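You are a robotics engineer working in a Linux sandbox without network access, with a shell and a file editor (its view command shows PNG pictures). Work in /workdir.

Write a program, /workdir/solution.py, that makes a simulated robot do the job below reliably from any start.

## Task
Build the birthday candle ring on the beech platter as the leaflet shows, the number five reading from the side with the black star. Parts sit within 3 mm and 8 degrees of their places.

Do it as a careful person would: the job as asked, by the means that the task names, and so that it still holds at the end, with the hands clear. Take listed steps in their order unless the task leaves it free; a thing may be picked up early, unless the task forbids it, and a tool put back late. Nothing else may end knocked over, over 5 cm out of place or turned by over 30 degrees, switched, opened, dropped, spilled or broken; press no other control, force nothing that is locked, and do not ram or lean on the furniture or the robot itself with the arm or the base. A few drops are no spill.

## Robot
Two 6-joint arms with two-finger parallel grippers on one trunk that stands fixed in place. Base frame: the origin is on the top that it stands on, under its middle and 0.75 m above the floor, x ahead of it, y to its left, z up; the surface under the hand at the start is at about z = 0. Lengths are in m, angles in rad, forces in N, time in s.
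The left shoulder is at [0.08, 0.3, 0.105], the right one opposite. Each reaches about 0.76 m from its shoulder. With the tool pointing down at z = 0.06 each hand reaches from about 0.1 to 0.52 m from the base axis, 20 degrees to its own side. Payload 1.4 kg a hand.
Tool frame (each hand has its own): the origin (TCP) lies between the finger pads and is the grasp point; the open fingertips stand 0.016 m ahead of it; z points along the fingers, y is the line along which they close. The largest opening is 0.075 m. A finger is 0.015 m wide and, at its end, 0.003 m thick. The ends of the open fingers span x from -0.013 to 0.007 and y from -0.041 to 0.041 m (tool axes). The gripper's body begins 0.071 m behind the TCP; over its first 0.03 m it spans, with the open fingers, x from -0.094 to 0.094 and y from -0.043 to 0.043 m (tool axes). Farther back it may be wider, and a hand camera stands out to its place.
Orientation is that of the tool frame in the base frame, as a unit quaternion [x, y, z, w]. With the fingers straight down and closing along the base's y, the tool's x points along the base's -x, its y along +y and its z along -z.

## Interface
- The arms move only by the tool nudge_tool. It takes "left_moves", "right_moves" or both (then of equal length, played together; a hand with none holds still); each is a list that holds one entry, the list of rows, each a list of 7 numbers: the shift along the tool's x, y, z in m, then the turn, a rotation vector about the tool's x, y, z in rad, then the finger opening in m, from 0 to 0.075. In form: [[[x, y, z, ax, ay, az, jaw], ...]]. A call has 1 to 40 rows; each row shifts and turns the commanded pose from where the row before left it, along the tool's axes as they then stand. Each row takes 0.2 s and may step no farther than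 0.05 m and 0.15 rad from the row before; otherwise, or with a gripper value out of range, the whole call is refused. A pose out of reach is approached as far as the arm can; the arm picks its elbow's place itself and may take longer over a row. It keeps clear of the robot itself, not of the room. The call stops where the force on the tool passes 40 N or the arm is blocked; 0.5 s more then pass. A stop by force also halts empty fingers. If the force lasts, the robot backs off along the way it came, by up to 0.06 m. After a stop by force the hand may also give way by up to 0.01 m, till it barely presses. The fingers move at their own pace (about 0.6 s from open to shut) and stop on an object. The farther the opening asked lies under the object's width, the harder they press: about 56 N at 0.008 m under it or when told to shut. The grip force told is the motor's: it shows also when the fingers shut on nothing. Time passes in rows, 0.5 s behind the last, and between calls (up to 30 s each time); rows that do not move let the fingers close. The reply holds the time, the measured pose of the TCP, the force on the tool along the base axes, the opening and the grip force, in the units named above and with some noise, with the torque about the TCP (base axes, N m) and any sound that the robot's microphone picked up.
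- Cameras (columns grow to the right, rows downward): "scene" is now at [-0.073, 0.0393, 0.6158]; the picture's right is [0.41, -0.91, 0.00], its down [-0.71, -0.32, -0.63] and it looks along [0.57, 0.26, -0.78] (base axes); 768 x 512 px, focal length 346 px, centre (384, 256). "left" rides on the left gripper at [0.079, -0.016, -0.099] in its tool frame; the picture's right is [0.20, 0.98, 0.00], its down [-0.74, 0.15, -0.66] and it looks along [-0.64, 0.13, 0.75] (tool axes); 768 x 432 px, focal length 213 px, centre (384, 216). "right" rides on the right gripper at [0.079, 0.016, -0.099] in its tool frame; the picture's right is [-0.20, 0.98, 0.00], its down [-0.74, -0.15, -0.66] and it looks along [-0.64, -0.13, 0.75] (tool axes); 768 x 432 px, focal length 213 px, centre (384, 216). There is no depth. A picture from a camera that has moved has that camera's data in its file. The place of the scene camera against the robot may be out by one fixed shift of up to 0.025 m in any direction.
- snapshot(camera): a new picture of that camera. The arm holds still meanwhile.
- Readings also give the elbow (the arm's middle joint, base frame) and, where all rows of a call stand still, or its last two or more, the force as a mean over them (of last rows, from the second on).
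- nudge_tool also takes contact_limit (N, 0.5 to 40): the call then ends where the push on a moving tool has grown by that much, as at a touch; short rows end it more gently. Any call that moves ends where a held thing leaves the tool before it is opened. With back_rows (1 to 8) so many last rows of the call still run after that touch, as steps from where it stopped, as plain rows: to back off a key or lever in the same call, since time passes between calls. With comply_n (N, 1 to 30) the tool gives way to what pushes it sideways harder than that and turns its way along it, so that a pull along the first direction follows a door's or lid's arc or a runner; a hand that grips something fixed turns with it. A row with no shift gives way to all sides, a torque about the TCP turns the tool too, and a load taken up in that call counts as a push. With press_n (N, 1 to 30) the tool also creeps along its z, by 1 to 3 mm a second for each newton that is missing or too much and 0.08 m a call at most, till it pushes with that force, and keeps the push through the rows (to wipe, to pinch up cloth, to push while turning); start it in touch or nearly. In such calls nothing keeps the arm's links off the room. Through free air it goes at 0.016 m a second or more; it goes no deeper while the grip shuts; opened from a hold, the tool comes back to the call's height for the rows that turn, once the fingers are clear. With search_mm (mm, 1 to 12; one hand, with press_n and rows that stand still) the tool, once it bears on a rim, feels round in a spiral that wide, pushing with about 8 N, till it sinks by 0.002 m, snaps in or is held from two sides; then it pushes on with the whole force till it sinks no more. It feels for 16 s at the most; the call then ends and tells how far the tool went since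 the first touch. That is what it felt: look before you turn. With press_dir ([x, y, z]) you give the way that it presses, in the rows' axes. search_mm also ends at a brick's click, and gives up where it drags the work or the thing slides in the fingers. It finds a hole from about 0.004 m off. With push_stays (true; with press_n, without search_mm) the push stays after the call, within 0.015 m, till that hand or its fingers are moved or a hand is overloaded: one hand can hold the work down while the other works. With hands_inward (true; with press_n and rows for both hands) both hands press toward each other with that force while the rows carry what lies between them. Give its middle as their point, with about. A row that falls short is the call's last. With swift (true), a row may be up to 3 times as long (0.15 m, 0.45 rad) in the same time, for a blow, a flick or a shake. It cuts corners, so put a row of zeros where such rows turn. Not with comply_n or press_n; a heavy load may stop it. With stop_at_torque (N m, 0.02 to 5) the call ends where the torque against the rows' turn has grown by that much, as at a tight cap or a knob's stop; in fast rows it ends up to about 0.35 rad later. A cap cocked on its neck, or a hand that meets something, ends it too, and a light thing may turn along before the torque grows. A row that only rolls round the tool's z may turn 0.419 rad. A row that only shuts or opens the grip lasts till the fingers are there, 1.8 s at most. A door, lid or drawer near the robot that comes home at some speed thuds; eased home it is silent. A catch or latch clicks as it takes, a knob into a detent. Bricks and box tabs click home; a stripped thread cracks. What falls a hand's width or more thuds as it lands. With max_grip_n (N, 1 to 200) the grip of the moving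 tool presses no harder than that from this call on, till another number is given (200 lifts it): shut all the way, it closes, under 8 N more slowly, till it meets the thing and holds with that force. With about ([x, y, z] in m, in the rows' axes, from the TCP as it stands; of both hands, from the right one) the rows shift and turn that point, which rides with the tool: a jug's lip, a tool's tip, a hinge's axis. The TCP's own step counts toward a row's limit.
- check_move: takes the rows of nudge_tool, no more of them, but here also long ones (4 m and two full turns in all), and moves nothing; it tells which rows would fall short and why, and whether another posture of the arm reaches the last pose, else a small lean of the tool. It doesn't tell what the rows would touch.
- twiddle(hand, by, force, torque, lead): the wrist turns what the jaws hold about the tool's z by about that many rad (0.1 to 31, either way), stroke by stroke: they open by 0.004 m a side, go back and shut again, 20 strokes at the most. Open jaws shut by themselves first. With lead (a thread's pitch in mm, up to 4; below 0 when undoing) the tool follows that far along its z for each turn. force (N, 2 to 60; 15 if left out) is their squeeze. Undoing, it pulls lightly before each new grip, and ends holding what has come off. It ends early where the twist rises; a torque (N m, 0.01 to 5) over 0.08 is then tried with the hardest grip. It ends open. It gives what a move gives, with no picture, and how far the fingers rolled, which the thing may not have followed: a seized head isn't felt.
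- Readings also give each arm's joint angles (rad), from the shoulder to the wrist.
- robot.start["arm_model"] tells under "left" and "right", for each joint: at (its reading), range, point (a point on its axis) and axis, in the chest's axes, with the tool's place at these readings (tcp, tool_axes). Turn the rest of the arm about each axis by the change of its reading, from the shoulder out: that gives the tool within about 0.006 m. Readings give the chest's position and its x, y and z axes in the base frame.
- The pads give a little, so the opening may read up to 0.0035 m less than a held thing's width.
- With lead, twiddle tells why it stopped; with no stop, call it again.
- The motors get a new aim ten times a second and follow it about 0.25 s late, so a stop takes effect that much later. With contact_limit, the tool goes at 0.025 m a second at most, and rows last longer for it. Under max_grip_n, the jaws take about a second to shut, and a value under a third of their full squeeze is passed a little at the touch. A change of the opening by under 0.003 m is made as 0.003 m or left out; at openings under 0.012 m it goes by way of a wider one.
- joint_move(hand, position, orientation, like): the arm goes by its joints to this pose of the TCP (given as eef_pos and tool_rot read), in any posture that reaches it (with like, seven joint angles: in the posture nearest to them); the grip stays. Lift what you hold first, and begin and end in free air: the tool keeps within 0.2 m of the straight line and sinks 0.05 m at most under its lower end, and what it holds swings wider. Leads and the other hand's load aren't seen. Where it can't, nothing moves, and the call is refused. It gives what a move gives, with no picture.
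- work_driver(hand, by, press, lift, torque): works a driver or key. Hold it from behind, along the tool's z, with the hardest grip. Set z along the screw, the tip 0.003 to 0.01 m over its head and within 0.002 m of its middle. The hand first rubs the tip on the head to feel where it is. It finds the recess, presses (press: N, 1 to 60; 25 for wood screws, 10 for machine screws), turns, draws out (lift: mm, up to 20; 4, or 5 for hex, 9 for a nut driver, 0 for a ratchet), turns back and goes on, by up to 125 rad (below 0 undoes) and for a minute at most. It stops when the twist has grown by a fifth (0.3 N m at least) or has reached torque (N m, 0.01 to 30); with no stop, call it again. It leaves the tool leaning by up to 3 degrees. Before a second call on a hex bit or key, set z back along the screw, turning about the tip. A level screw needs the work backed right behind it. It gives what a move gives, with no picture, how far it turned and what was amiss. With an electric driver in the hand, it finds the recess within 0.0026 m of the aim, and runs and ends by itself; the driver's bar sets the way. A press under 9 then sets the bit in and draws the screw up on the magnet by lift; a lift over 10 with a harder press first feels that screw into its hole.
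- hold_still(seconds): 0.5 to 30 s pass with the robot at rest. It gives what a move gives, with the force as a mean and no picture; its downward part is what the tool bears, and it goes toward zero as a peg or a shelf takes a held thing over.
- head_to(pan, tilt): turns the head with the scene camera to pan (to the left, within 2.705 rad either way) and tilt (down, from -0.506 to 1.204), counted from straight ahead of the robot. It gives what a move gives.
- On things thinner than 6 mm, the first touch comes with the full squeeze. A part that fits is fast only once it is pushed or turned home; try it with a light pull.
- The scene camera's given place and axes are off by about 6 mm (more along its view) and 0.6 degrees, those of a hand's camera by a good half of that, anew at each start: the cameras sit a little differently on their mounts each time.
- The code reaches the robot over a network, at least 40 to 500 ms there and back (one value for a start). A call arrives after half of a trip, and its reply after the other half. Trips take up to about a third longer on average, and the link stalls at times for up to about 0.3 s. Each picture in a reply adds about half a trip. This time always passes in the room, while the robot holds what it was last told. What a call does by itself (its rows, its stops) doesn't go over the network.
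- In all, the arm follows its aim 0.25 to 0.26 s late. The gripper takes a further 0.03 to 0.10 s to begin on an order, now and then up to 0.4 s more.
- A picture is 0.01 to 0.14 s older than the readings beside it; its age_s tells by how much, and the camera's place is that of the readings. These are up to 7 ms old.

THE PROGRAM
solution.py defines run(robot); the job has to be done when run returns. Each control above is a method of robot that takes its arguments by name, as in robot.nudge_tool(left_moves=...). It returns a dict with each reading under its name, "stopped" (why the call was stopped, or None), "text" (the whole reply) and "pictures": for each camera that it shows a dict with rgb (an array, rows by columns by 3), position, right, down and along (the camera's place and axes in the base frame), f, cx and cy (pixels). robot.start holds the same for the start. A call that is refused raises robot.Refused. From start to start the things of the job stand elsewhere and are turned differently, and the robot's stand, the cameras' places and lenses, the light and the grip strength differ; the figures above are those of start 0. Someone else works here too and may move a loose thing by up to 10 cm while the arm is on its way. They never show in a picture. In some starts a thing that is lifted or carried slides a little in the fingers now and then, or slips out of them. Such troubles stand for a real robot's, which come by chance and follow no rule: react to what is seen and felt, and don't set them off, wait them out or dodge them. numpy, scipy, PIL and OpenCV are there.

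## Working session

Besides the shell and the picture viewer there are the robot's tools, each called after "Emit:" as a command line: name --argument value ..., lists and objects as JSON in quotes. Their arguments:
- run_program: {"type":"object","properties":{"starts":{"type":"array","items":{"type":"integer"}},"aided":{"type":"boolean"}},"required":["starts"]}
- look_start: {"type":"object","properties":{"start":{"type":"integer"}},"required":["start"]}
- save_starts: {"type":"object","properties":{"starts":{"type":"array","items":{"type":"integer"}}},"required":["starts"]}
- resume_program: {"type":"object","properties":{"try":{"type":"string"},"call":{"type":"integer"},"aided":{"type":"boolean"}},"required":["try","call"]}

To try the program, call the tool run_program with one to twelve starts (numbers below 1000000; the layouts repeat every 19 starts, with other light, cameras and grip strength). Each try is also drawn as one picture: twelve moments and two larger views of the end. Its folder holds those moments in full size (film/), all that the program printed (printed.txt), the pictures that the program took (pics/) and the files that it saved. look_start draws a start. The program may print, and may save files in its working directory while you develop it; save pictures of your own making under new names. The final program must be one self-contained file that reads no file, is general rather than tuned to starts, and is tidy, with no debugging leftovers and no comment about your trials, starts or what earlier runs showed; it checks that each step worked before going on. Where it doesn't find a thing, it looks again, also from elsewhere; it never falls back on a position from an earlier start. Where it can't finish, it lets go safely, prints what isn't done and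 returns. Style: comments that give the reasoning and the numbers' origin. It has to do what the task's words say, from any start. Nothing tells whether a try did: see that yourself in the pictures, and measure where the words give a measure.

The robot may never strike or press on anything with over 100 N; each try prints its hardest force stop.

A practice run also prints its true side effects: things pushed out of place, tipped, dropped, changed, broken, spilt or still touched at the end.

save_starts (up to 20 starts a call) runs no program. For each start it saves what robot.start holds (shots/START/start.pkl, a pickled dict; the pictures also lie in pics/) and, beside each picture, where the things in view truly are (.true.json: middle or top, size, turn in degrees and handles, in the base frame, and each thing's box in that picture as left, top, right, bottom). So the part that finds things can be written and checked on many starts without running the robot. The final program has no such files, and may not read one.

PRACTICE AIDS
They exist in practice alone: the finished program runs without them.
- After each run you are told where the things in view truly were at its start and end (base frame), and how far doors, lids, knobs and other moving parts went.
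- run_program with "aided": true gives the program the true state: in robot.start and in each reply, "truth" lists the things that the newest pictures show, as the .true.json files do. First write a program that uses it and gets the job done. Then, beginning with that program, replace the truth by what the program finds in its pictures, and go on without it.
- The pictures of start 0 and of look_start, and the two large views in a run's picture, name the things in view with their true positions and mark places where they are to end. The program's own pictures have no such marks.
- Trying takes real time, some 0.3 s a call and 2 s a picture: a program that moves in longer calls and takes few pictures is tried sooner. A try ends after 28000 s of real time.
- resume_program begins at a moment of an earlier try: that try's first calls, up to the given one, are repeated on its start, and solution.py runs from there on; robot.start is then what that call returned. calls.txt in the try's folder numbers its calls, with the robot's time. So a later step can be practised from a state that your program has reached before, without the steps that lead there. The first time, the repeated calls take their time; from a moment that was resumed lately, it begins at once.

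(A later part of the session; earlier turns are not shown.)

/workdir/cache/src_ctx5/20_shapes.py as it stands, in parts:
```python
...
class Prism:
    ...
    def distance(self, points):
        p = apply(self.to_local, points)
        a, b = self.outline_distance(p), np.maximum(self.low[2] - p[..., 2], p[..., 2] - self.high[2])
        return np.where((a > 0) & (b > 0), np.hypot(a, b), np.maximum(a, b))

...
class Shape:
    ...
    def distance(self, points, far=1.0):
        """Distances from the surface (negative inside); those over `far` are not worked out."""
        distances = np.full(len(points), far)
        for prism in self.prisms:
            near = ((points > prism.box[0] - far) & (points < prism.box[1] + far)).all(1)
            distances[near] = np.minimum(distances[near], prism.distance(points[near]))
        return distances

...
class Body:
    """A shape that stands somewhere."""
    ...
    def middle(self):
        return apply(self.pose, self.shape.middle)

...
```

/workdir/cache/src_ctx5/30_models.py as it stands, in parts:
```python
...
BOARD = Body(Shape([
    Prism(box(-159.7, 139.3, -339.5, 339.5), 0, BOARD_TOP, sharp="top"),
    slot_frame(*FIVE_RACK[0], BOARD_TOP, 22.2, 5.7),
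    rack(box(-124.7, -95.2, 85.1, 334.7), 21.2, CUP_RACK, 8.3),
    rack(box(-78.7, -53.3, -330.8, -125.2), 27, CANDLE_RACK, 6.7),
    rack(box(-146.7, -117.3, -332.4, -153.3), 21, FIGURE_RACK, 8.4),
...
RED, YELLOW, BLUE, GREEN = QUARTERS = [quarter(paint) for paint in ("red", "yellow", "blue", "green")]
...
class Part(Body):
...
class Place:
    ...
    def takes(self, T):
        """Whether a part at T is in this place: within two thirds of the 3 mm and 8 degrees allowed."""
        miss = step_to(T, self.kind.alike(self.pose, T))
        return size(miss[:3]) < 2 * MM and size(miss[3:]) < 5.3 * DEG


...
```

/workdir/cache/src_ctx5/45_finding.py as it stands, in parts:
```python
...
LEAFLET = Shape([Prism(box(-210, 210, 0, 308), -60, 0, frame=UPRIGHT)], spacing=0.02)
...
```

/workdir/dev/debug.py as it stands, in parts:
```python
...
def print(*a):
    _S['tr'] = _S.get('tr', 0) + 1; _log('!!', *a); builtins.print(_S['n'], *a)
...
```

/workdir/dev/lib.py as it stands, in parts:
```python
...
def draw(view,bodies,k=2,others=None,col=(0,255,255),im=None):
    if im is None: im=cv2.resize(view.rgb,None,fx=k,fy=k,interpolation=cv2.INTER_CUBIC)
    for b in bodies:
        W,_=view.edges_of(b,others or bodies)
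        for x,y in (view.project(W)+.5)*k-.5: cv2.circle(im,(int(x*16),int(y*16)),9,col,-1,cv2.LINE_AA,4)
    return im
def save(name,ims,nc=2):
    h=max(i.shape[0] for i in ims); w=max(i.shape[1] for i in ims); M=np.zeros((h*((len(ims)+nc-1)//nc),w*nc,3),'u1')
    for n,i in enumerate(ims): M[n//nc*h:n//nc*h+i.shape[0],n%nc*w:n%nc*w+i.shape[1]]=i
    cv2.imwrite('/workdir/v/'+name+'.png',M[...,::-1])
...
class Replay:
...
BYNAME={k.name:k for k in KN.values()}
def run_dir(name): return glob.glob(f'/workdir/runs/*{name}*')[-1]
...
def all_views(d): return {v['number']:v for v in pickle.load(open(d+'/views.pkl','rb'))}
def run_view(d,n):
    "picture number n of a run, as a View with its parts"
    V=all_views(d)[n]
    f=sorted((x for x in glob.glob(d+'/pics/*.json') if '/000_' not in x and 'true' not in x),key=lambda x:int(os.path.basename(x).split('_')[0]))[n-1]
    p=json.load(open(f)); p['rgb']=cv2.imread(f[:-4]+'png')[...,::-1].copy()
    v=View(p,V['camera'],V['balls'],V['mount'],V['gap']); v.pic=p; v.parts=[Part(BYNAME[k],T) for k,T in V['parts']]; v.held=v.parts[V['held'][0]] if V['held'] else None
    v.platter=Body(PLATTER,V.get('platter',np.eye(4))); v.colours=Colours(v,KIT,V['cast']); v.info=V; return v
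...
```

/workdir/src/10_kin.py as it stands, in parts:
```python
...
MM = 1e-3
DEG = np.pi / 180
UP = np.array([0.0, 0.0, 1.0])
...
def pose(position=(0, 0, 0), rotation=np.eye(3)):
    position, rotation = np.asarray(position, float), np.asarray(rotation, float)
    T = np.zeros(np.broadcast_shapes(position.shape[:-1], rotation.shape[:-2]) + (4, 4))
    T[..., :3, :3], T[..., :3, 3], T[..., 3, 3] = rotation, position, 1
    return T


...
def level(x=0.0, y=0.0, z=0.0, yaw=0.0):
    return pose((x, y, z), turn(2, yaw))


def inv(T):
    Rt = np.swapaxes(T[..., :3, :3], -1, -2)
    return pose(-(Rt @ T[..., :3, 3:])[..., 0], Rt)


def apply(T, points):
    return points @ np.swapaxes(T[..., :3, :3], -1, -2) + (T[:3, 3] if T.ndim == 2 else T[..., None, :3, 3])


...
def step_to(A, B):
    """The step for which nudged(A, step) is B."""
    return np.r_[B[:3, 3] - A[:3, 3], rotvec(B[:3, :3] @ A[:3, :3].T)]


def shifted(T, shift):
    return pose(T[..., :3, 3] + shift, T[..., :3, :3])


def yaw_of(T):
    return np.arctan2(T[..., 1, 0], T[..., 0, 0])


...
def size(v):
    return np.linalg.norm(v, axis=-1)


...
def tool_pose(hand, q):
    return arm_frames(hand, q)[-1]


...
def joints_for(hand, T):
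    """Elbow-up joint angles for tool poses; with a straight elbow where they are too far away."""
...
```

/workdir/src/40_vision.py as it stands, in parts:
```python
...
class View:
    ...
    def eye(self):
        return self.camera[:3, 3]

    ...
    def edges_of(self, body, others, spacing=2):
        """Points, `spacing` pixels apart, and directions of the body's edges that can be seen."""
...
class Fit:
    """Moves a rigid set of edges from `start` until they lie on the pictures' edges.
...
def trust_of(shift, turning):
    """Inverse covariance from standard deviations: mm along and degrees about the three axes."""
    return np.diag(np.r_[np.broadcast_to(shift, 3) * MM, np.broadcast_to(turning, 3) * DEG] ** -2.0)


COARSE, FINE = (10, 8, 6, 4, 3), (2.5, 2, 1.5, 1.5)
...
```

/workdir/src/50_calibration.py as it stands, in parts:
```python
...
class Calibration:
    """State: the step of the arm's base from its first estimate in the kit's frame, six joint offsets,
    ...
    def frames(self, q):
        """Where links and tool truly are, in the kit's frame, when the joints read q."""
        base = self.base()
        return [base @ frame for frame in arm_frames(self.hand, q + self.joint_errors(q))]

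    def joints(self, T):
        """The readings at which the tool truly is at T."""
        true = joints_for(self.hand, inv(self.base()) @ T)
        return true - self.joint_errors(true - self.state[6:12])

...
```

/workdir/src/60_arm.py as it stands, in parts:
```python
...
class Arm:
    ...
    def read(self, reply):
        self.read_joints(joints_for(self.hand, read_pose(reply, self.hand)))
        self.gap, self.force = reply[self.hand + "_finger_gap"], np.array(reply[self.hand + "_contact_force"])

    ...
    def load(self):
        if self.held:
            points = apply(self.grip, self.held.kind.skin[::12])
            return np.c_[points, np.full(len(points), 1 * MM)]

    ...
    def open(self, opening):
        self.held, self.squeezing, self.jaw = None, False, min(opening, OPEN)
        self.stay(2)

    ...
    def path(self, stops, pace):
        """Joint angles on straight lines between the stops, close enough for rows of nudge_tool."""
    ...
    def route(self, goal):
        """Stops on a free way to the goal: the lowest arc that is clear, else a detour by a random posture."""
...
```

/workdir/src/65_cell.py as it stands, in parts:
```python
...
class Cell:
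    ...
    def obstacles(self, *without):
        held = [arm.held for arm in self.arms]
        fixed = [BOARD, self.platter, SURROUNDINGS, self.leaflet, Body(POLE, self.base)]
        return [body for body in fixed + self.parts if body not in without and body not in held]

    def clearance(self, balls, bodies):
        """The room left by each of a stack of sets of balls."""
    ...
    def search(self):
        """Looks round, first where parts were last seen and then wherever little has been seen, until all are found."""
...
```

View /workdir/v/a.png

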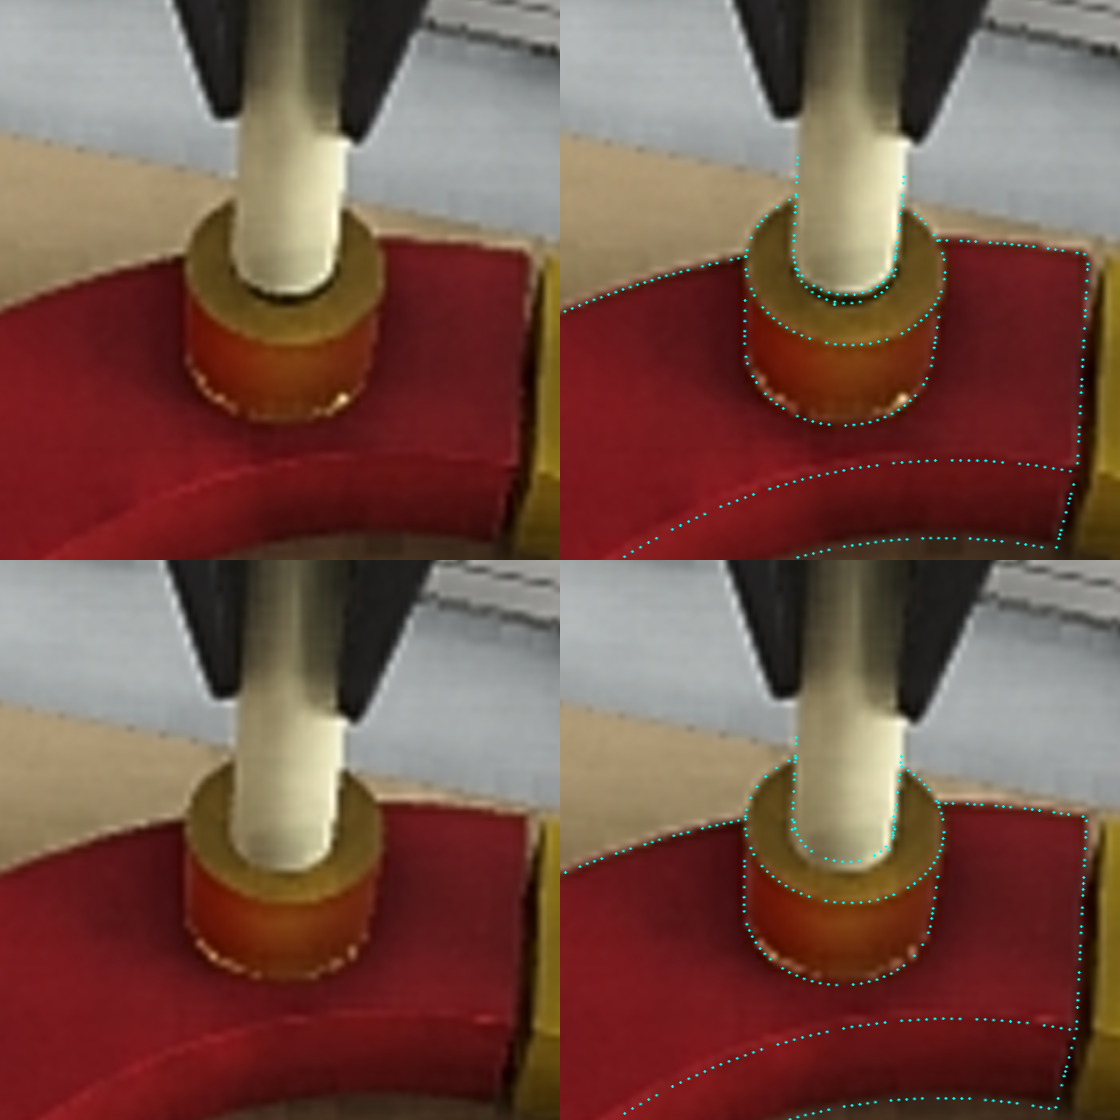

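```bash
cd /workdir; cat > dev/z1.py <<'E'
import re,glob,collections
R=collections.defaultdict(list)
for d in sorted(glob.glob('runs/01[34]_*')):
    L=open(d+'/log.txt').read().split('\n'); name=None
    for i,l in enumerate(L):
        if l.startswith('PUT'):
            name=l.split()[1]; rim=float(l.split()[-1]); z=float(l.split(']')[0].split()[-1]); seq=[]; R[name].append((d[-2:],rim-z,seq))
        if l.startswith('  PUSH off'): a=l.split(); o=(a[3],a[4]); hs=[]
        if 'press_n' in l and 'foot' in l and name:
            f=re.search(r'foot\[(.*?)\]',l)[1].split(); hs.append('%s:%.1f'%(re.search(r"press_n': (\d+)",l)[1],float(f[2])-z))
        if l.startswith('  PUSHED'): seq.append('(%s,%s) %s'%(*o,' '.join(hs))+(' OK' if 'True' in l else ' x'))
for k,v in R.items():
    if k in('top',): continue
    print('==',k)
    for s,dep,seq in v:
        if s in ('76','78','79','82','83','87') and k!='rack' or len(seq)>1 and k!='rack': print(' ',s,'%.0f'%dep,' | '.join(seq[:4]))
E
python3 dev/z1.py | cut -c1-190
```

```text
== red
  76 5 (0.15,0.17) 6:6.3 14:4.5 x | (-0.20,0.12) 6:6.7 14:4.1 x | (0.40,-0.41) 6:6.4 x | (5.39,2.67) 6:7.2 x
  78 5 (0.43,-0.20) 6:-1.0 14:-1.7 OK
  79 5 (0.38,0.13) 6:-0.8 14:-1.7 OK
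  82 5 (-0.16,0.04) 6:-0.8 14:-1.9 OK
  83 5 (0.20,-0.42) 6:-1.3 14:-1.7 OK
  87 5 (-0.05,-0.28) 6:-0.9 14:-2.2 OK
== yellow
  76 5 (0.12,0.12) 6:-1.5 14:-2.1 OK
  78 5 (0.28,-0.29) 6:-0.7 14:-1.6 OK
  79 5 (-0.19,0.21) 6:-0.4 14:-1.1 OK
  82 5 (0.83,-0.49) 6:-0.7 14:-1.2 OK
  83 5 (-0.09,0.03) 6:-0.5 14:-1.9 OK
  87 5 (-1.23,-0.14) 6:-1.3 14:-1.9 OK
== blue
  76 5 (0.34,-0.12) 6:-0.4 14:-0.7 OK
  78 5 (0.24,-0.09) 6:1.2 14:-1.3 OK
  79 5 (-0.17,0.32) 6:0.9 14:-1.7 OK
  82 5 (1.09,0.11) 6:1.8 14:-0.3 OK
  83 5 (-0.25,-0.03) 6:-0.6 14:-1.4 OK
== green
  76 5 (0.71,-0.03) 6:-0.9 14:-1.3 OK
  78 5 (1.07,-0.36) 6:5.5 x | (-0.48,-0.08) 6:2.3 14:-0.5 OK
  79 5 (0.17,1.12) 6:0.8 14:-0.8 OK
  82 5 (0.23,0.39) 6:2.2 14:-1.3 OK
  83 5 (0.36,-0.65) 6:3.6 14:-0.7 14:-0.8 OK
== five
  76 12 (-0.24,-0.50) 6:-0.4 14:-1.7 OK
  78 12 (0.39,0.08) 6:-0.4 14:-0.9 OK
  79 12 (0.35,0.14) 6:0.5 14:-1.3 OK
  82 12 (0.31,0.06) 6:-0.6 14:-1.2 OK
  83 12 (0.19,0.31) 6:11.3 x | (0.46,-0.25) 6:-0.4 14:-1.4 OK
== cup
  68 10 (-0.05,-0.73) 6:9.3 x | (0.32,-0.19) 6:9.5 14:9.1 x | (0.08,-0.60) 6:8.8 x | (0.22,0.21) 6:9.0 14:9.1 x
  68 10 (-0.22,-0.02) 6:9.5 14:9.6 x | (-0.03,-0.35) 6:9.3 14:9.5 x | (-0.20,-0.19) 6:9.0 x | (1.61,0.36) 6:9.4 x
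  68 10 (0.09,-0.97) 6:9.9 x | (-0.91,-0.45) 6:9.3 x | (-0.66,0.03) 6:9.5 x | (0.81,0.17) 6:9.5 x
  68 10 (-0.42,-0.44) 6:7.3 14:6.7 27:4.1 x | (0.26,-0.09) 6:6.9 14:6.5 27:4.2 x | (-0.06,-0.27) 6:7.2 14:6.7 27:3.8 x | (0.12,-0.49) 6:6.9 14:6.4 27:3.9 x
  68 10 (0.05,-0.36) 6:8.4 14:8.3 x | (0.26,-0.27) 6:8.8 14:8.8 x | (0.03,-0.53) 6:8.8 14:8.4 x | (0.25,-0.33) 6:8.8 14:8.6 x
  68 10 (0.07,0.36) 6:8.4 x | (-0.84,-0.33) 6:8.4 x | (-0.26,-0.65) 6:8.0 x | (0.66,-0.09) 6:8.2 14:8.3 x
  68 10 (-0.45,0.09) 6:8.1 14:8.5 x | (0.11,0.24) 6:8.6 14:8.7 x | (-0.22,-0.54) 6:8.0 14:8.5 x | (1.09,0.03) 6:8.6 x
  68 10 (0.28,-0.33) 6:8.8 14:8.9 x | (0.32,-0.48) 6:8.8 x | (0.07,-0.35) 6:8.7 x | (0.88,0.03) 6:9.2 14:9.2 x
  68 10 (0.11,0.30) 6:8.9 14:8.9 x | (-0.12,-0.23) 6:9.0 x | (-0.13,-0.51) 6:9.1 x | (0.63,0.48) 6:8.9 x
  68 10 (0.09,-0.12) 6:8.5 x | (0.61,-0.06) 6:8.6 14:8.6 x | (1.57,-0.40) 6:8.6 x | (0.23,0.06) 6:9.1 x
  68 10 (0.10,-0.39) 6:8.3 x | (-0.09,0.25) 6:8.3 14:8.7 x | (0.04,-1.01) 6:8.7 x | (0.65,0.24) 6:8.6 14:8.6 x
  76 10 (0.26,-0.00) 6:-0.8 14:-1.9 OK
  76 10 (0.16,-0.32) 6:-0.9 14:-2.3 OK
  76 10 (0.27,0.66) 6:-1.6 14:-1.9 OK
  78 10 (-0.09,-0.14) 6:-0.5 14:-0.9 OK
  78 10 (0.43,0.27) 6:-1.4 14:-2.4 OK
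  78 10 (-0.21,0.55) 6:-1.3 14:-1.8 OK
  78 10 (0.42,0.11) 6:-1.3 14:-1.7 OK
  78 10 (0.19,-0.44) 6:0.9 14:-1.3 OK
  79 10 (0.14,-0.13) 6:-1.3 14:-1.8 OK
  79 10 (0.40,-0.52) 6:-1.3 14:-2.4 OK
  79 10 (0.44,-0.03) 6:-2.5 14:-4.4 OK
  79 10 (0.91,1.25) 6:5.4 14:4.4 27:0.2 OK
  79 10 (-0.23,-0.26) 6:-0.6 14:-1.9 OK
  79 10 (0.98,-0.32) 6:0.5 14:-1.5 OK
  82 10 (0.30,0.43) 6:-1.2 14:-1.9 OK
  82 10 (0.08,0.33) 6:-1.6 14:-2.0 OK
  82 10 (-0.24,-0.33) 6:-1.4 14:-1.9 OK
  82 10 
  82 10 (0.10,-0.04) 6:-4.0 14:-5.1 OK
  83 10 (-0.41,-0.10) 6:-1.2 14:-1.8 OK
  83 10 (0.17,-0.24) 6:-2.3 14:-3.9 OK
  83 10 (0.21,-0.37) 6:-1.2 14:-1.7 OK
  83 10 (0.31,0.31) 6:-1.0 14:-3.6 OK
== flower
  59 10 (-0.20,-0.25) 6:10.8 14:9.1 x | (-0.41,0.07) 6:9.2 x | (-0.01,-0.05) 6:8.9 x | (-0.83,0.83) 6:9.6 x
  78 10 (0.07,-0.32) 6:0.0 14:-0.7 OK
  79 10 (-0.20,-0.19) 6:1.1 14:-1.5 OK
== tree
  59 10 (0.33,0.14) 6:9.4 14:9.5 x | (0.08,0.32) 6:9.2 x | (-0.28,0.07) 6:2.1 14:-0.8 OK
  78 10 (0.90,-0.12) 6:9.6 x | (0.32,0.31) 6:-0.5 14:-0.9 OK
  79 10 (-0.14,-0.43) 6:-0.8 14:-1.3 OK
== heart
  78 10 (0.02,-0.23) 6:-0.4 14:-0.9 OK
  79 10 (0.32,0.02) 6:-0.9 14:-1.7 OK
== candle
  59 14 (-0.18,-0.72) 6:12.9 x | (0.96,-1.30) 6:0.5 14:-2.3 OK
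  59 14 (0.08,-0.19) 6:13.1 x | (0.92,-1.59) 6:13.4 x | (2.74,-0.73) 6:0.0 14:-1.8 OK
  59 14 (0.26,-0.38) 6:12.8 14:13.2 x | (0.32,-0.06) 6:13.2 14:13.2 x | (-0.25,-0.30) 6:13.3 x | (0.18,0.58) 6:12.9 x
  59 14 (0.00,0.29) 6:12.9 14:13.1 x | (-0.03,0.07) 6:13.1 14:13.2 x | (0.34,-0.16) 6:12.9 14:13.4 x | (0.49,0.39) 6:12.4 14:12.9 x
  59 14 (0.65,-0.04) 6:12.8 14:13.0 x | (0.30,0.02) 6:13.0 14:13.1 x | (0.98,0.11) 6:13.5 14:13.1 x | (-0.44,-0.10) 6:12.9 14:12.9 x
  59 14 (-0.21,0.01) 6:13.8 14:13.3 x | (-0.21,-0.04) 6:13.6 14:13.5 x | (-0.21,-0.43) 6:13.8 x | (0.21,0.64) 6:13.3 x
  78 14 (0.20,0.12) 6:-1.0 14:-1.7 OK
  78 14 (-0.04,-0.30) 6:0.0 14:-2.1 OK
  78 14 (-0.14,-0.19) 6:5.2 14:0.9 27:-1.6 OK
  78 14 (0.38,-0.06) 6:2.7 14:0.1 OK
  78 14 (0.29,0.31) 6:7.3 14:-0.2 OK
  79 14 (0.25,0.22) 6:11.8 14:11.8 x | (0.06,0.18) 6:11.8 x | (0.36,-0.51) 6:11.6 x | (-0.05,0.54) 6:11.6 x
  79 14 (0.34,-0.42) 6:11.3 14:10.1 27:6.5 x | (0.32,0.09) 6:11.8 x | (0.10,-0.46) 6:11.6 x | (0.02,0.24) 6:12.0 x
  79 14 (-0.13,0.03) 6:10.7 14:10.2 27:2.1 x
== rack
```

```bash
cd /workdir
cat dev/fric.py dev/hyst_run.py; ls runs/007_start12 runs/012_start42 runs/014_start76; head -5 runs/014_start76/calls.txt | cut -c1-300
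```

```text
exec(open('/workdir/dev/geo.py').read())
for r in ('005_start2','005_start9','006_start7'):
    D=pickle.load(open(f'runs/{r}/log.pkl','rb'))
    print(r)
    for h,qa,qb,T,ja,F in D['moves'][3:26]:
        q=joints_for(h,T)[0]; d=qb-qa
        print(h[0],' '.join('%5d'%(x*1e3) for x in d),' | ',' '.join('%5.1f'%(x*1e3) for x in q-qb),' | ',np.round(qb,1),F)

import pickle
def run(robot):
    cell=Cell(robot); R=[]; last={}
    call=cell.call
    def c(control,**k):
        r=call(control,**k); last.update({x:v for x,v in r.items() if x.startswith('left') or x=='time_s'}); R.append(dict(kind='move',rows=k.get('left_moves'),r=dict(last),q=cell.arms[0].q.copy())); return r
    cell.call=c
    cell.find_kit(); cell.search(); arm=cell.arms[0]; rng=np.random.default_rng(1); arm.jaw=.04
    def look(tag):
        v=cell.look(arm); R.append(dict(kind='look',tag=tag,camera=v.camera,located=v.located,q=arm.q.copy(),state=arm.calibration.state.copy(),mount=v.mount))
    for n,(x,y,z,yaw,pitch) in enumerate([(.05,.05,.075,45,12),(-.07,-.03,.07,0,0),(0,0,.11,80,0)]):
        T=pose((x,y,z),tool_axes(yaw*DEG,0)); T=nudged(T,np.r_[0,0,0,0,-pitch*DEG,0]); arm.travel(arm.joints(T)); look(n); look(n)
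        home=tool_pose('left',arm.q); cmd=np.zeros(3)
        for i in range(36):
            d=rng.normal(0,1,3)*rng.choice([.0005,.001,.002])-.25*cmd; cmd+=d
            arm.send([shifted(tool_pose('left',arm.q),d)]); look(n)
    pickle.dump(R,open('hyst.pkl','wb'))
runs/007_start12:
calls.txt
film
film.png
out.txt
pics
printed.txt
solution.py

runs/012_start42:
calls.txt
film
film.png
hyst.pkl
pics
printed.txt
solution.py

runs/014_start76:
calls.txt
film
film.png
log.txt
pics
printed.txt
solution.py
views.pkl
1 5.9 s nudge_tool
2 11.6 s nudge_tool
3 11.8 s snapshot
4 20.2 s nudge_tool
5 20.4 s snapshot
```

```bash
cd /workdir; awk '/^TAKE red/,/seated red/' runs/014_start76/log.txt | cut -c1-175 | grep -v "rows1  tool" | head -90
```

```text
TAKE red quarter [  12.6 -235.1   19.9] -> red quarter left cost 1.5 tooltilt 15 spot [ 0.   0.  11.5] grip [ 7.  0. 10.] cpu 37
   c28 t123 l rows40  tool[  42.5 -185.1  140.9] gap45.1 F[-1.8  0.4 -0.6]  
   c29 t125 l rows6  tool[  24.9 -230.7   58.3] gap45.1 F[ 5.4 -8.2  1.3]  
  look c30 p15 sup0.69 n1746 blur1.22 trim [-1.2 -1.2  0.4] [-0.  -0.1 -0.3] cpu0.4 
  easure red quarter [ 0.  -0.1  0.1] [ 0.1  0.  -0.1] sup 0.79 0.80 0.80 0.80 0.79 0.80 0.80 0.80 n 371 at [  15.  -235.2   11. ] tilt 0.1
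   c32 t128 l rows6 {'contact_limit': 10} tool[  22.6 -232.8   34.5] gap45.1 F[ 1.7 -2.1  1.5]  
   c34 t131 l rows3 {'max_grip_n': 60} tool[  23.2 -233.2   33.4] gap33.9 F[-3.9  4.6 -0.5]  
  look c35 p16 sup0.68 n1452 blur1.22 trim [ 0.7 -0.3  1. ] [ 0.  -0.2 -0. ] cpu0.3 
  STAND   red quarter [ 3.8 -1.   0.1] [-0.2 -0.3  0.3] sup 0.70 0.71 n 394 at [  18.9 -236.2   11.1] tilt 0.4
   c36 t133 l rows5  tool[  25.2 -232.1   57.9] foot[  18.6 -235.8   34.5] gap33.9 F[-1.6  1.2 -3.3]  
PUT red quarter [53.8 53.7 29.2] rim 34.2
   c37 t137 l rows17  tool[57.3 62.7 78.1] foot[54.9 55.2 54.8] gap33.9 F[ 5.6 -1.8  0.2]  
  look c38 p17 sup0.47 n1317 blur1.25 trim [0.2 1.9 1.1] [-0.1 -0.2  0.5] cpu0.3 
  air   red quarter [-0.  0. -0.] [-0.  -0.1 -0.1] sup 0.73 0.74 n 394 at [55.4 57.7 56. ] tilt 0.1
  easure_carrier platter [-0.6  0.4  0. ] [ 0.   0.  -0.5] sup 0.44 n 517 at [-0.6  0.3  0. ] tilt 0.0
   c40 t140 l rows4 {'contact_limit': 10} tool[59.7 63.  61.6] foot[57.4 55.5 38.2] gap33.9 F[-1.7  1.4  0.2]  
  look c47 p18 sup0.54 n1230 blur1.26 trim [0.6 1.7 1.4] [-0.  -0.2  0.4] cpu0.2 
  air   red quarter [-0.  0.  0.] [-0. -0. -0.] sup 0.74 0.76 n 394 at [54.2 54.  36. ] tilt 0.2
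  easure_carrier platter [-0.1  0.2  0. ] [ 0.  0. -0.] sup 0.39 n 509 at [-0.7  0.4  0. ] tilt 0.0
  look c51 p19 sup0.54 n1214 blur1.26 trim [0.6 1.9 1.3] [-0.  -0.2  0.4] cpu0.3 
  air   red quarter [-0.  0.  0.] [-0. -0.  0.] sup 0.75 0.76 n 395 at [54.  53.5 35.9] tilt 0.2
  easure_carrier platter [ 0. -0.  0.] [ 0.   0.  -0.1] sup 0.39 n 506 at [-0.7  0.4  0. ] tilt 0.0
  PUSH off(tool x,y) 0.15 0.17 h 6.7 rot [-0.1 -0.1  0. ]
   c52 t152 l rows5 {'press_n': 6} tool[55.6 61.  58.8] foot[53.2 53.6 35.5] gap33.9 F[-3.6  1.1  5.7]  
  look c53 p20 sup0.53 n1223 blur1.25 trim [0.7 1.7 1.5] [-0.1 -0.3  0.4] cpu0.2 
  easure_carrier platter [0. 0. 0.] [ 0.   0.  -0.1] sup 0.40 n 510 at [-0.7  0.4  0. ] tilt 0.0
  STAND   red quarter [ 0.3 -0.4  0. ] [ 0.   0.1 -0. ] sup 0.46 0.45 n 397 at [54.3 53.1 34.2] tilt 0.2
   c54 t154 l rows5 {'press_n': 14} tool[55.6 60.9 58.6] foot[53.6 53.1 33.7] gap33.9 F[-2.7  1.7 11.7]  
  PUSHED False off(tool x,y) 0.14 -0.26 h 5.4 rot [-0.2  0.1  0.1]
  look c57 p21 sup0.53 n1225 blur1.25 trim [0.6 1.6 0.8] [-0.1 -0.2  0.4] cpu0.3 
  air   red quarter [-0.6  0.6  2. ] [0.1 0.1 0. ] sup 0.45 0.73 n 396 at [53.7 53.7 36.4] tilt 0.2
  easure_carrier platter [0. 0. 0.] [0.  0.  0.1] sup 0.41 n 517 at [-0.6  0.4  0. ] tilt 0.0
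  PUSH off(tool x,y) -0.20 0.12 h 7.2 rot [0.  0.2 0.1]
   c58 t158 l rows5 {'press_n': 6} tool[55.6 60.9 58.8] foot[53.  53.8 35.9] gap33.9 F[ 0.3 -0.6  5.5]  
  look c59 p22 sup0.53 n1234 blur1.25 trim [0.7 1.5 1. ] [-0.1 -0.2  0.4] cpu0.3 
  easure_carrier platter [0. 0. 0.] [0. 0. 0.] sup 0.39 n 513 at [-0.6  0.5  0. ] tilt 0.0
  STAND   red quarter [ 0.4 -0.5  0. ] [0.2 0.2 0. ] sup 0.43 0.41 n 396 at [54.1 53.3 34.2] tilt 0.4
   c60 t161 l rows5 {'press_n': 14} tool[55.5 60.7 58.2] foot[53.3 53.  33.3] gap33.9 F[ 0.3  1.  14. ]  
  PUSHED False off(tool x,y) -0.22 -0.43 h 5.2 rot [0.1 0.3 0.1]
  look c69 p23 sup0.53 n1222 blur1.26 trim [0.3 1.2 0.2] [-0.1 -0.   0.3] cpu0.3 
  air   red quarter [-0.4  0.5  2.1] [-0.2 -0.3 -0. ] sup 0.44 0.74 n 393 at [53.8 53.  37.4] tilt 0.4
  easure_carrier platter [0. 0. 0.] [0.  0.  0.1] sup 0.41 n 505 at [-0.6  0.5  0. ] tilt 0.0
  PUSH off(tool x,y) 0.40 -0.41 h 8.2 rot [-0.4 -0.2 -0.3]
   c70 t170 l rows5 {'press_n': 6} tool[56.3 60.6 58.4] foot[53.8 53.3 35.6] gap33.9 F[-3.9  0.2  6.1]  
  look c71 p24 sup0.53 n1219 blur1.26 trim [0.7 0.6 1.1] [-0.1 -0.1  0.2] cpu0.2 
  easure_carrier platter [0. 0. 0.] [0.  0.  0.1] sup 0.40 n 504 at [-0.6  0.5  0. ] tilt 0.0
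  STAND   red quarter [ 0.6 -0.6  0. ] [ 0.2  0.2 -0. ] sup 0.41 0.40 n 392 at [54.6 52.4 34.2] tilt 0.3
  PUSHED False off(tool x,y) 1.96 -0.24 h 5.9 rot [-0.3 -0.2 -0.3]
  look c77 p25 sup0.54 n1230 blur1.26 trim [0.2 0.5 0.4] [-0.1 -0.   0.2] cpu0.2 
  air   red quarter [-0.8  0.8  2.2] [0.3 0.2 0. ] sup 0.43 0.72 n 396 at [53.3 55.1 37.5] tilt 0.5
  easure_carrier platter [-0.  -0.1  0. ] [ 0.   0.  -0.2] sup 0.41 n 513 at [-0.6  0.4  0. ] tilt 0.0
  look c84 p26 sup0.53 n1199 blur1.26 trim [-0.3  1.3  0.7] [0.1 0.1 0.3] cpu0.3 
  air   red quarter [ 0. -0.  0.] [-0.  0.  0.] sup 0.71 0.72 n 402 at [58.2 52.9 37.4] tilt 0.7
  easure_carrier platter [ 0.1 -0.1  0. ] [0.  0.  0.3] sup 0.40 n 488 at [-0.5  0.3  0. ] tilt 0.0
  look c91 p27 sup0.41 n1197 blur1.27 trim [0.5 0.8 1.2] [-0.3 -1.2 -0.4] cpu1.7 
  air   red quarter [-0.1  0.1 -0. ] [ 0.8  0.8 -0. ] sup 0.57 0.73 n 402 at [56.7 52.8 36.5] tilt 0.6
  easure_carrier platter [-2.5  1.2  0. ] [0.  0.  0.1] sup 0.37 n 491 at [-3.   1.4  0. ] tilt 0.0
  PUSH off(tool x,y) 5.39 2.67 h 7.3 rot [ 0.2 -0.6 -0.7]
   c92 t192 l rows5 {'press_n': 6} tool[58.1 60.  58.9] foot[55.8 52.8 36.4] gap33.9 F[-1.5 -0.7  5. ]  
  look c93 p28 sup0.44 n1198 blur1.25 trim [ 0.3 -0.1  1.8] [-0.1 -0.9 -0.1] cpu1.9 
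  easure_carrier platter [0.  0.8 0. ] [0.  0.  0.2] sup 0.43 n 488 at [-2.9  2.2  0. ] tilt 0.0
  STAND   red quarter [ 0.6 -0.6  0. ] [0.5 0.5 0. ] sup 0.39 0.35 n 401 at [56.7 51.3 34.2] tilt 0.8
  PUSHED False off(tool x,y) 6.08 0.23 h 5.3 rot [ 0.7  0.5 -0.6]
  look c102 p29 sup0.48 n1254 blur1.25 trim [0.3 0.4 0.3] [-0.1 -0.1  0.1] cpu0.3 
  air   red quarter [-0.3  0.5  2.6] [-0.8 -0.8  0. ] sup 0.40 0.73 n 382 at [48.5 57.  36.2] tilt 0.9
  easure_carrier platter [2.2 0.2 0. ] [0.  0.  0.3] sup 0.51 n 520 at [-0.8  2.4  0. ] tilt 0.0
  look c109 p30 sup0.59 n1209 blur1.25 trim [ 0.2  0.5 -0.4] [-0.1 -0.   0.2] cpu0.3 
  air   red quarter [-0.  0. -0.] [-0. -0.  0.] sup 0.75 0.75 n 391 at [52.4 55.7 35. ] tilt 0.2
  easure_carrier platter [-0.  0.  0.] [ 0.   0.  -0.1] sup 0.55 n 495 at [-0.8  2.5  0. ] tilt 0.0
  look c112 p31 sup0.60 n1204 blur1.25 trim [ 0.3  0.7 -0.4] [-0.1 -0.1  0.2] cpu0.3 
  air   red quarter [0. 0. 0.] [-0.  0. -0.] sup 0.73 0.73 n 392 at [52.7 56.2 35.5] tilt 0.2
  easure_carrier platter [0. 0. 0.] [ 0.  0. -0.] sup 0.54 n 504 at [-0.8  2.5  0. ] tilt 0.0
  PUSH off(tool x,y) -0.03 -0.22 h 6.3 rot [ 0.2 -0.1 -0. ]
   c113 t212 l rows5 {'press_n': 6} tool[53.5 63.7 51. ] foot[51.3 56.4 28.4] gap33.9 F[ 1.  -0.6 11.6]  
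   c114 t214 l rows6 {'press_n': 14} tool[53.5 64.  50.4] foot[51.4 56.7 27.8] gap33.9 F[-0.9 -0.3 14.5]  
  PUSHED True off(tool x,y) -0.99 -0.44 h -0.4 rot [-0.  -0.3 -0. ]
RELEASE held-home [-1.   0.4 -0.4] [-0.  -0.3 -0. ]
   c116 t217 l rows2  tool[54.4 64.5 50.8] gap44.8 F[-2.  -0.4  0.3]  
   c117 t218 l rows4  tool[54.8 64.2 73.5] gap44.8 F[ 0.4 -1.4 -2.1]  
  look c118 p32 sup0.59 n1587 blur1.25 trim [ 0.4  0.8 -0.3] [-0.  -0.1  0.2] cpu0.3 
  easure_carrier platter [0. 0. 0.] [0. 0. 0.] sup 0.55 n 524 at [-0.7  2.5  0. ] tilt 0.0
  seated red quarter True sup 0.76 n 371 [-0.1  0.4  0. ] [ 0.7 -0.8  0.4]
```

```bash
cd /workdir; sed -n 1,42p runs/014_start76/log.txt | grep -v "rows\|found" | cut -c1-150; cat > dev/z1.py <<'E'
exec(open('/workdir/dev/lib.py').read())
d=run_dir('014_start76'); ims=[]
for n in (19,31):
    v=run_view(d,n); B=[BOARD,v.platter,*v.parts]
    ims+=[draw(v,B,k=2)[::-1,::-1]]
save('a',ims,1)
E
python3 dev/z1.py
```

```text
kit [-295.4 -125.5] -1.3595847263369378
SEARCH ['red quarter', 'yellow quarter', 'blue quarter', 'green quarter', 'five', 'cup', 'cup', 'cup', 'cup', 'cup', 'flower', 'tree', 'heart', 'candl
  look c5 p2 sup0.69 n1470 blur1.26 trim [0. 0. 0.] [0. 0. 0.] cpu0.6 
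  look c7 p3 sup0.57 n858 blur1.24 trim [0. 0. 0.] [0. 0. 0.] cpu1.3 
  look c9 p4 sup0.76 n1364 blur1.23 trim [0. 0. 0.] [0. 0. 0.] cpu0.2 
  look c11 p5 sup0.69 n939 blur1.25 trim [-0.2 -0.3 -0.5] [-0.   0.1 -0. ] cpu0.1 
  look c13 p6 sup0.51 n876 blur1.29 trim [1.2 0.7 1. ] [-0.1 -0.4  0.2] cpu0.2 
  look c15 p7 sup0.74 n1441 blur1.21 trim [ 1.3 -0.7  0.2] [ 0.  -0.3 -0.2] cpu0.2 
  look c17 p8 sup0.72 n1407 blur1.24 trim [-0.1 -1.2 -0.1] [-0.1 -0.1 -0.1] cpu0.1 
  look c19 p9 sup0.64 n697 blur1.29 trim [ 0.5 -0.3  1.1] [-0.  -0.1 -0.1] cpu0.1 
  look c20 p10 sup0.73 n978 blur1.03 head cpu0.2 
  look c22 p11 sup0.77 n2179 blur1.22 trim [-0.6 -1.1  0.5] [-0.  -0.3 -0.1] cpu0.4 
  look c24 p12 sup0.68 n1845 blur1.26 trim [ 0.3 -1.2  0.4] [-0.1 -0.1  0. ] cpu0.4 
  look c26 p13 sup0.68 n1921 blur1.27 trim [-0.  -1.  -0.3] [-0.2  0.1  0. ] cpu0.3 
  look c27 p14 sup0.78 n1584 blur1.02 head cpu0.2 
```

View /workdir/v/a.png

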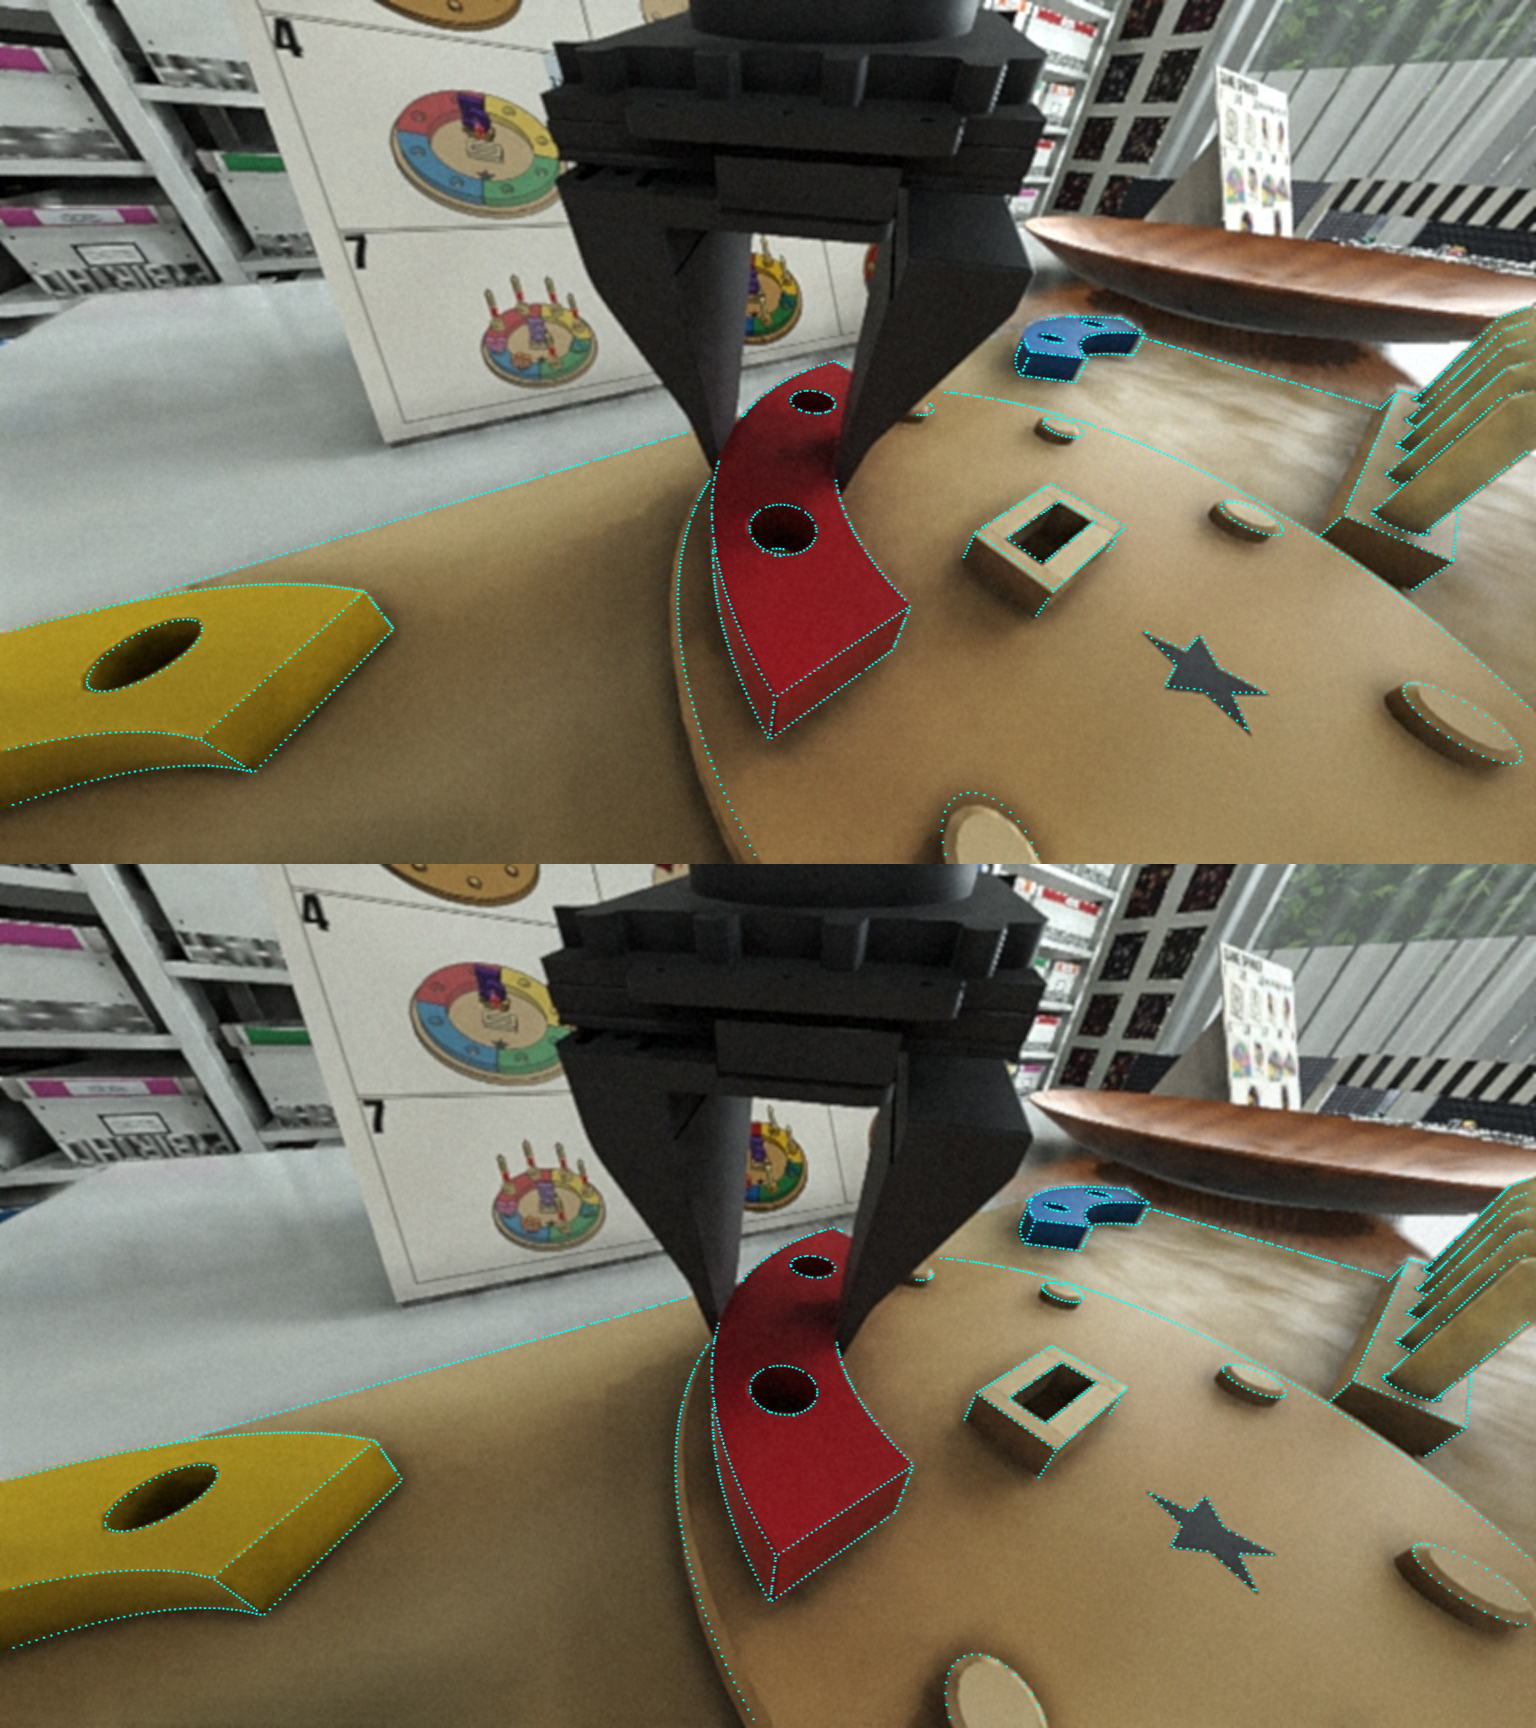

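```bash
cd /workdir; cat > dev/z1.py <<'E'
exec(open('/workdir/dev/lib.py').read())
def joint(v):
    "camera by board+loose parts only, then platter"
    B=[BOARD,v.platter,*v.parts]; cam=v.camera
    st=[b for b in B if b is not v.held and b is not v.platter and (b is BOARD or size(b.middle[:2])>.12)]
    e=[np.vstack(c) for c in zip(*(v.edges_of(b,B,3) for b in st))]
    f=Fit([(v,*e)],cam,cam,trust_of(3,1),(5,4,3)+FINE); v.camera=cam@inv(f.pose)@cam
    g=Fit([(v,*v.edges_of(v.platter,B))],v.platter.pose,v.platter.pose,trust_of((10,10,.02),(.02,.02,5)),COARSE+FINE)
    return '%.2f n%d dcam %s platter %s yaw %.2f sup %.2f n%d'%(f.support,f.count,(v.eye-cam[:3,3])*1e3,g.pose[:2,3]*1e3,yaw_of(g.pose)/DEG,g.support,g.count)
d=run_dir('014_start76')
for n in (4,7,11,12,13,15,16,17,18,19,31):
    print(n,joint(run_view(d,n)))
E
python3 dev/z1.py; grep -c . runs/014_start76/printed.txt; ls runs/014_start76/film | head -20
```

```text
4 0.80 n893 dcam [ 0.06 -0.08 -0.01] platter [-0.01 -0.09] yaw 0.03 sup 0.69 n597
7 0.75 n1179 dcam [-0.03 -0.24 -0.06] platter [ 0.12 -0.43] yaw -0.02 sup 0.74 n394
11 0.78 n1795 dcam [-0.   -0.12 -0.02] platter [-0.01 -0.21] yaw -0.25 sup 0.75 n538
12 0.67 n1435 dcam [-0.34 -0.16 -0.26] platter [-0.14 -0.12] yaw 0.02 sup 0.73 n560
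13 0.67 n1555 dcam [ 0.1   0.03 -0.04] platter [0.05 0.04] yaw 0.04 sup 0.73 n537
15 0.69 n1739 dcam [ 0.01 -0.03  0.01] platter [ 0.03 -0.09] yaw 0.02 sup 0.00 n0
16 0.68 n1448 dcam [-0. -0.  0.] platter [ 0.03 -0.09] yaw 0.02 sup 0.00 n0
17 0.58 n883 dcam [ 0.13  0.43 -0.06] platter [-0.65  2.25] yaw 0.31 sup 0.46 n517
18 0.62 n802 dcam [-0.05  0.17 -0.2 ] platter [-0.66  2.44] yaw 0.34 sup 0.48 n510
19 0.62 n798 dcam [ 0.12  0.26 -0.24] platter [-0.56  2.54] yaw 0.33 sup 0.49 n507
31 0.64 n785 dcam [0.36 0.12 0.33] platter [-0.63  2.42] yaw 0.24 sup 0.50 n506
20
00_0s.png
01_20s.png
02_64s.png
03_110s.png
04_148s.png
05_183s.png
06_256s.png
07_310s.png
08_407s.png
09_518s.png
10_714s.png
11_812s.png
```

```bash
cd /workdir; cat >> dev/lib.py <<'E'
def run_cell(d,n,hand='left'):
    "an offline cell in the state of picture n of a run"
    import re
    L=open(d+'/log.txt').read(); m=re.search(r'kit \[(.*?)\] (\S+)',L); V=all_views(d)[n]
    cell=Cell(Replay(19)); cell.base=level(*np.array(m[1].split(),float)*MM,0,float(m[2])*DEG); cell.floor=0
    for a in cell.arms: a.calibration=Calibration(a.hand,cell.base); a.pictures=9
    cell.platter.pose=V['platter']; cell.parts=[Part(BYNAME[k],T) for k,T in V['parts']]
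    st=int(d.split('start')[-1]); cell.leaflet=Body(LEAFLET,pickle.load(open(f'/workdir/cache/leaf_{19+st%19}.pkl','rb')))
    for pl in cell.places:
        for p in cell.parts:
            if pl.is_open and p.kind is pl.kind and not p.place and pl.takes(p.pose): pl.part,p.place=p,pl
    arm=cell.working=cell.arms[hand=='right']
    if V['mount'] is not None: arm.q=arm.joints(V['camera']@inv(V['mount']))
    if V['held']: arm.held=cell.parts[V['held'][0]]; arm.grip=inv(arm.tool)@arm.held.pose; arm.jaw=V['gap']
    return cell
E
cat > dev/z1.py <<'E'
exec(open('/workdir/dev/lib.py').read())
d=run_dir('014_start76'); goal=run_cell(d,17).working.q
cell=run_cell(d,16); a=cell.working; a.q=a.joints(shifted(a.tool,.0235*UP))
stops=a.route(goal); path=a.path(stops,.024)
for q in path:
    T=a.calibration.frames(q)[-1]; S=apply(T@a.grip,RED.skin); print(T[:3,3]*1e3,'low %.1f'%(S[:,2].min()*1e3),'platter %.1f'%(cell.platter.distance(S).min()*1e3),'model %.1f'%(a.clearance(q[None],a.jaw,cell.obstacles(),a.load())[0]*1e3))
E
python3 dev/z1.py
```

```text
[  25.41 -232.3    57.94] low 34.3 platter 57.4 model 20.0
[  37.68 -213.49   62.92] low 39.3 platter 41.9 model 20.0
[  48.52 -194.03   67.46] low 43.8 platter 27.8 model 15.1
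[  57.9  -174.03   71.54] low 47.9 platter 19.9 model 18.3
[  65.8  -153.62   75.14] low 51.6 platter 19.9 model 20.0
[  72.19 -132.9    78.25] low 54.7 platter 20.5 model 20.0
[  77.09 -112.01   80.85] low 57.3 platter 23.1 model 20.0
[ 80.48 -91.07  82.92] low 59.4 platter 25.5 model 20.0
[ 82.39 -70.18  84.46] low 61.0 platter 26.9 model 20.0
[ 82.85 -49.47  85.45] low 62.0 platter 27.9 model 20.0
[ 81.88 -29.05  85.88] low 62.4 platter 28.3 model 20.0
[79.55 -9.03 85.73] low 62.3 platter 26.3 model 20.0
[75.88 10.5  85.02] low 61.6 platter 23.7 model 20.0
[70.96 29.43 83.71] low 60.3 platter 26.1 model 20.0
[64.85 47.67 81.82] low 58.4 platter 24.2 model 20.0
[57.62 65.14 79.34] low 55.9 platter 21.8 model 20.0
[57.62 65.14 79.34] low 55.9 platter 21.8 model 20.0
```

```bash
cd /workdir; cat > dev/kp.py <<'E'
exec(open('/workdir/dev/lib.py').read())
def jac(hand,q):
    T=tool_pose(hand,q); return np.array([step_to(T,tool_pose(hand,q+e))/1e-6 for e in np.eye(6)*1e-6]).T
if __name__=='__main__':
  for st in (42,47,50):
    R=pickle.load(open(f'runs/012_start{st}/hyst.pkl','rb')); seg=[]; cur=None
    for r in R:
        if r['kind']!='move' or not r['rows']: continue
        rows=r['rows'][0]
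        if len(rows)>1 or cur is None: cur=[]; seg.append(cur); C=tool_pose('left',r['q'])
        else:
            x=rows[0]; C=C@pose(x[:3],Rotation.from_rotvec(x[3:6]).as_matrix())
        W=np.r_[r['r']['left_contact_force'],r['r']['left_torque']]
        cur.append((joints_for('left',C)-r['q'],jac('left',r['q']).T@W))
    seg=[np.array(s) for s in seg if len(s)>20]
    E=np.vstack([s[:,0]-s[:,0].mean(0) for s in seg]); T=np.vstack([s[:,1]-s[:,1].mean(0) for s in seg])
    print(st,'kp',(E*T).sum(0)/(E*E).sum(0),'corr',(E*T).sum(0)/np.sqrt((E*E).sum(0)*(T*T).sum(0)),'err sd mrad',E.std(0)*1e3,'tau sd',T.std(0))
E
python3 dev/kp.py
```

```text
42 kp [ -14.13   34.92 -195.92   29.23   18.05  -11.58] corr [-0.13  0.22 -0.44  0.12  0.14 -0.46] err sd mrad [1.72 2.31 2.33 2.82 1.01 3.26] tau sd [0.19 0.37 1.03 0.66 0.13 0.08]
47 kp [ -36.55   42.82 -136.5     6.73   24.78   -8.44] corr [-0.33  0.32 -0.38  0.03  0.2  -0.33] err sd mrad [1.72 2.49 2.68 2.77 1.09 3.32] tau sd [0.19 0.33 0.96 0.63 0.14 0.09]
50 kp [ -32.57   43.64 -262.02   32.96   16.21   -7.98] corr [-0.23  0.26 -0.58  0.13  0.12 -0.33] err sd mrad [1.4  2.22 2.29 2.7  0.95 3.44] tau sd [0.19 0.38 1.03 0.67 0.12 0.08]
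```

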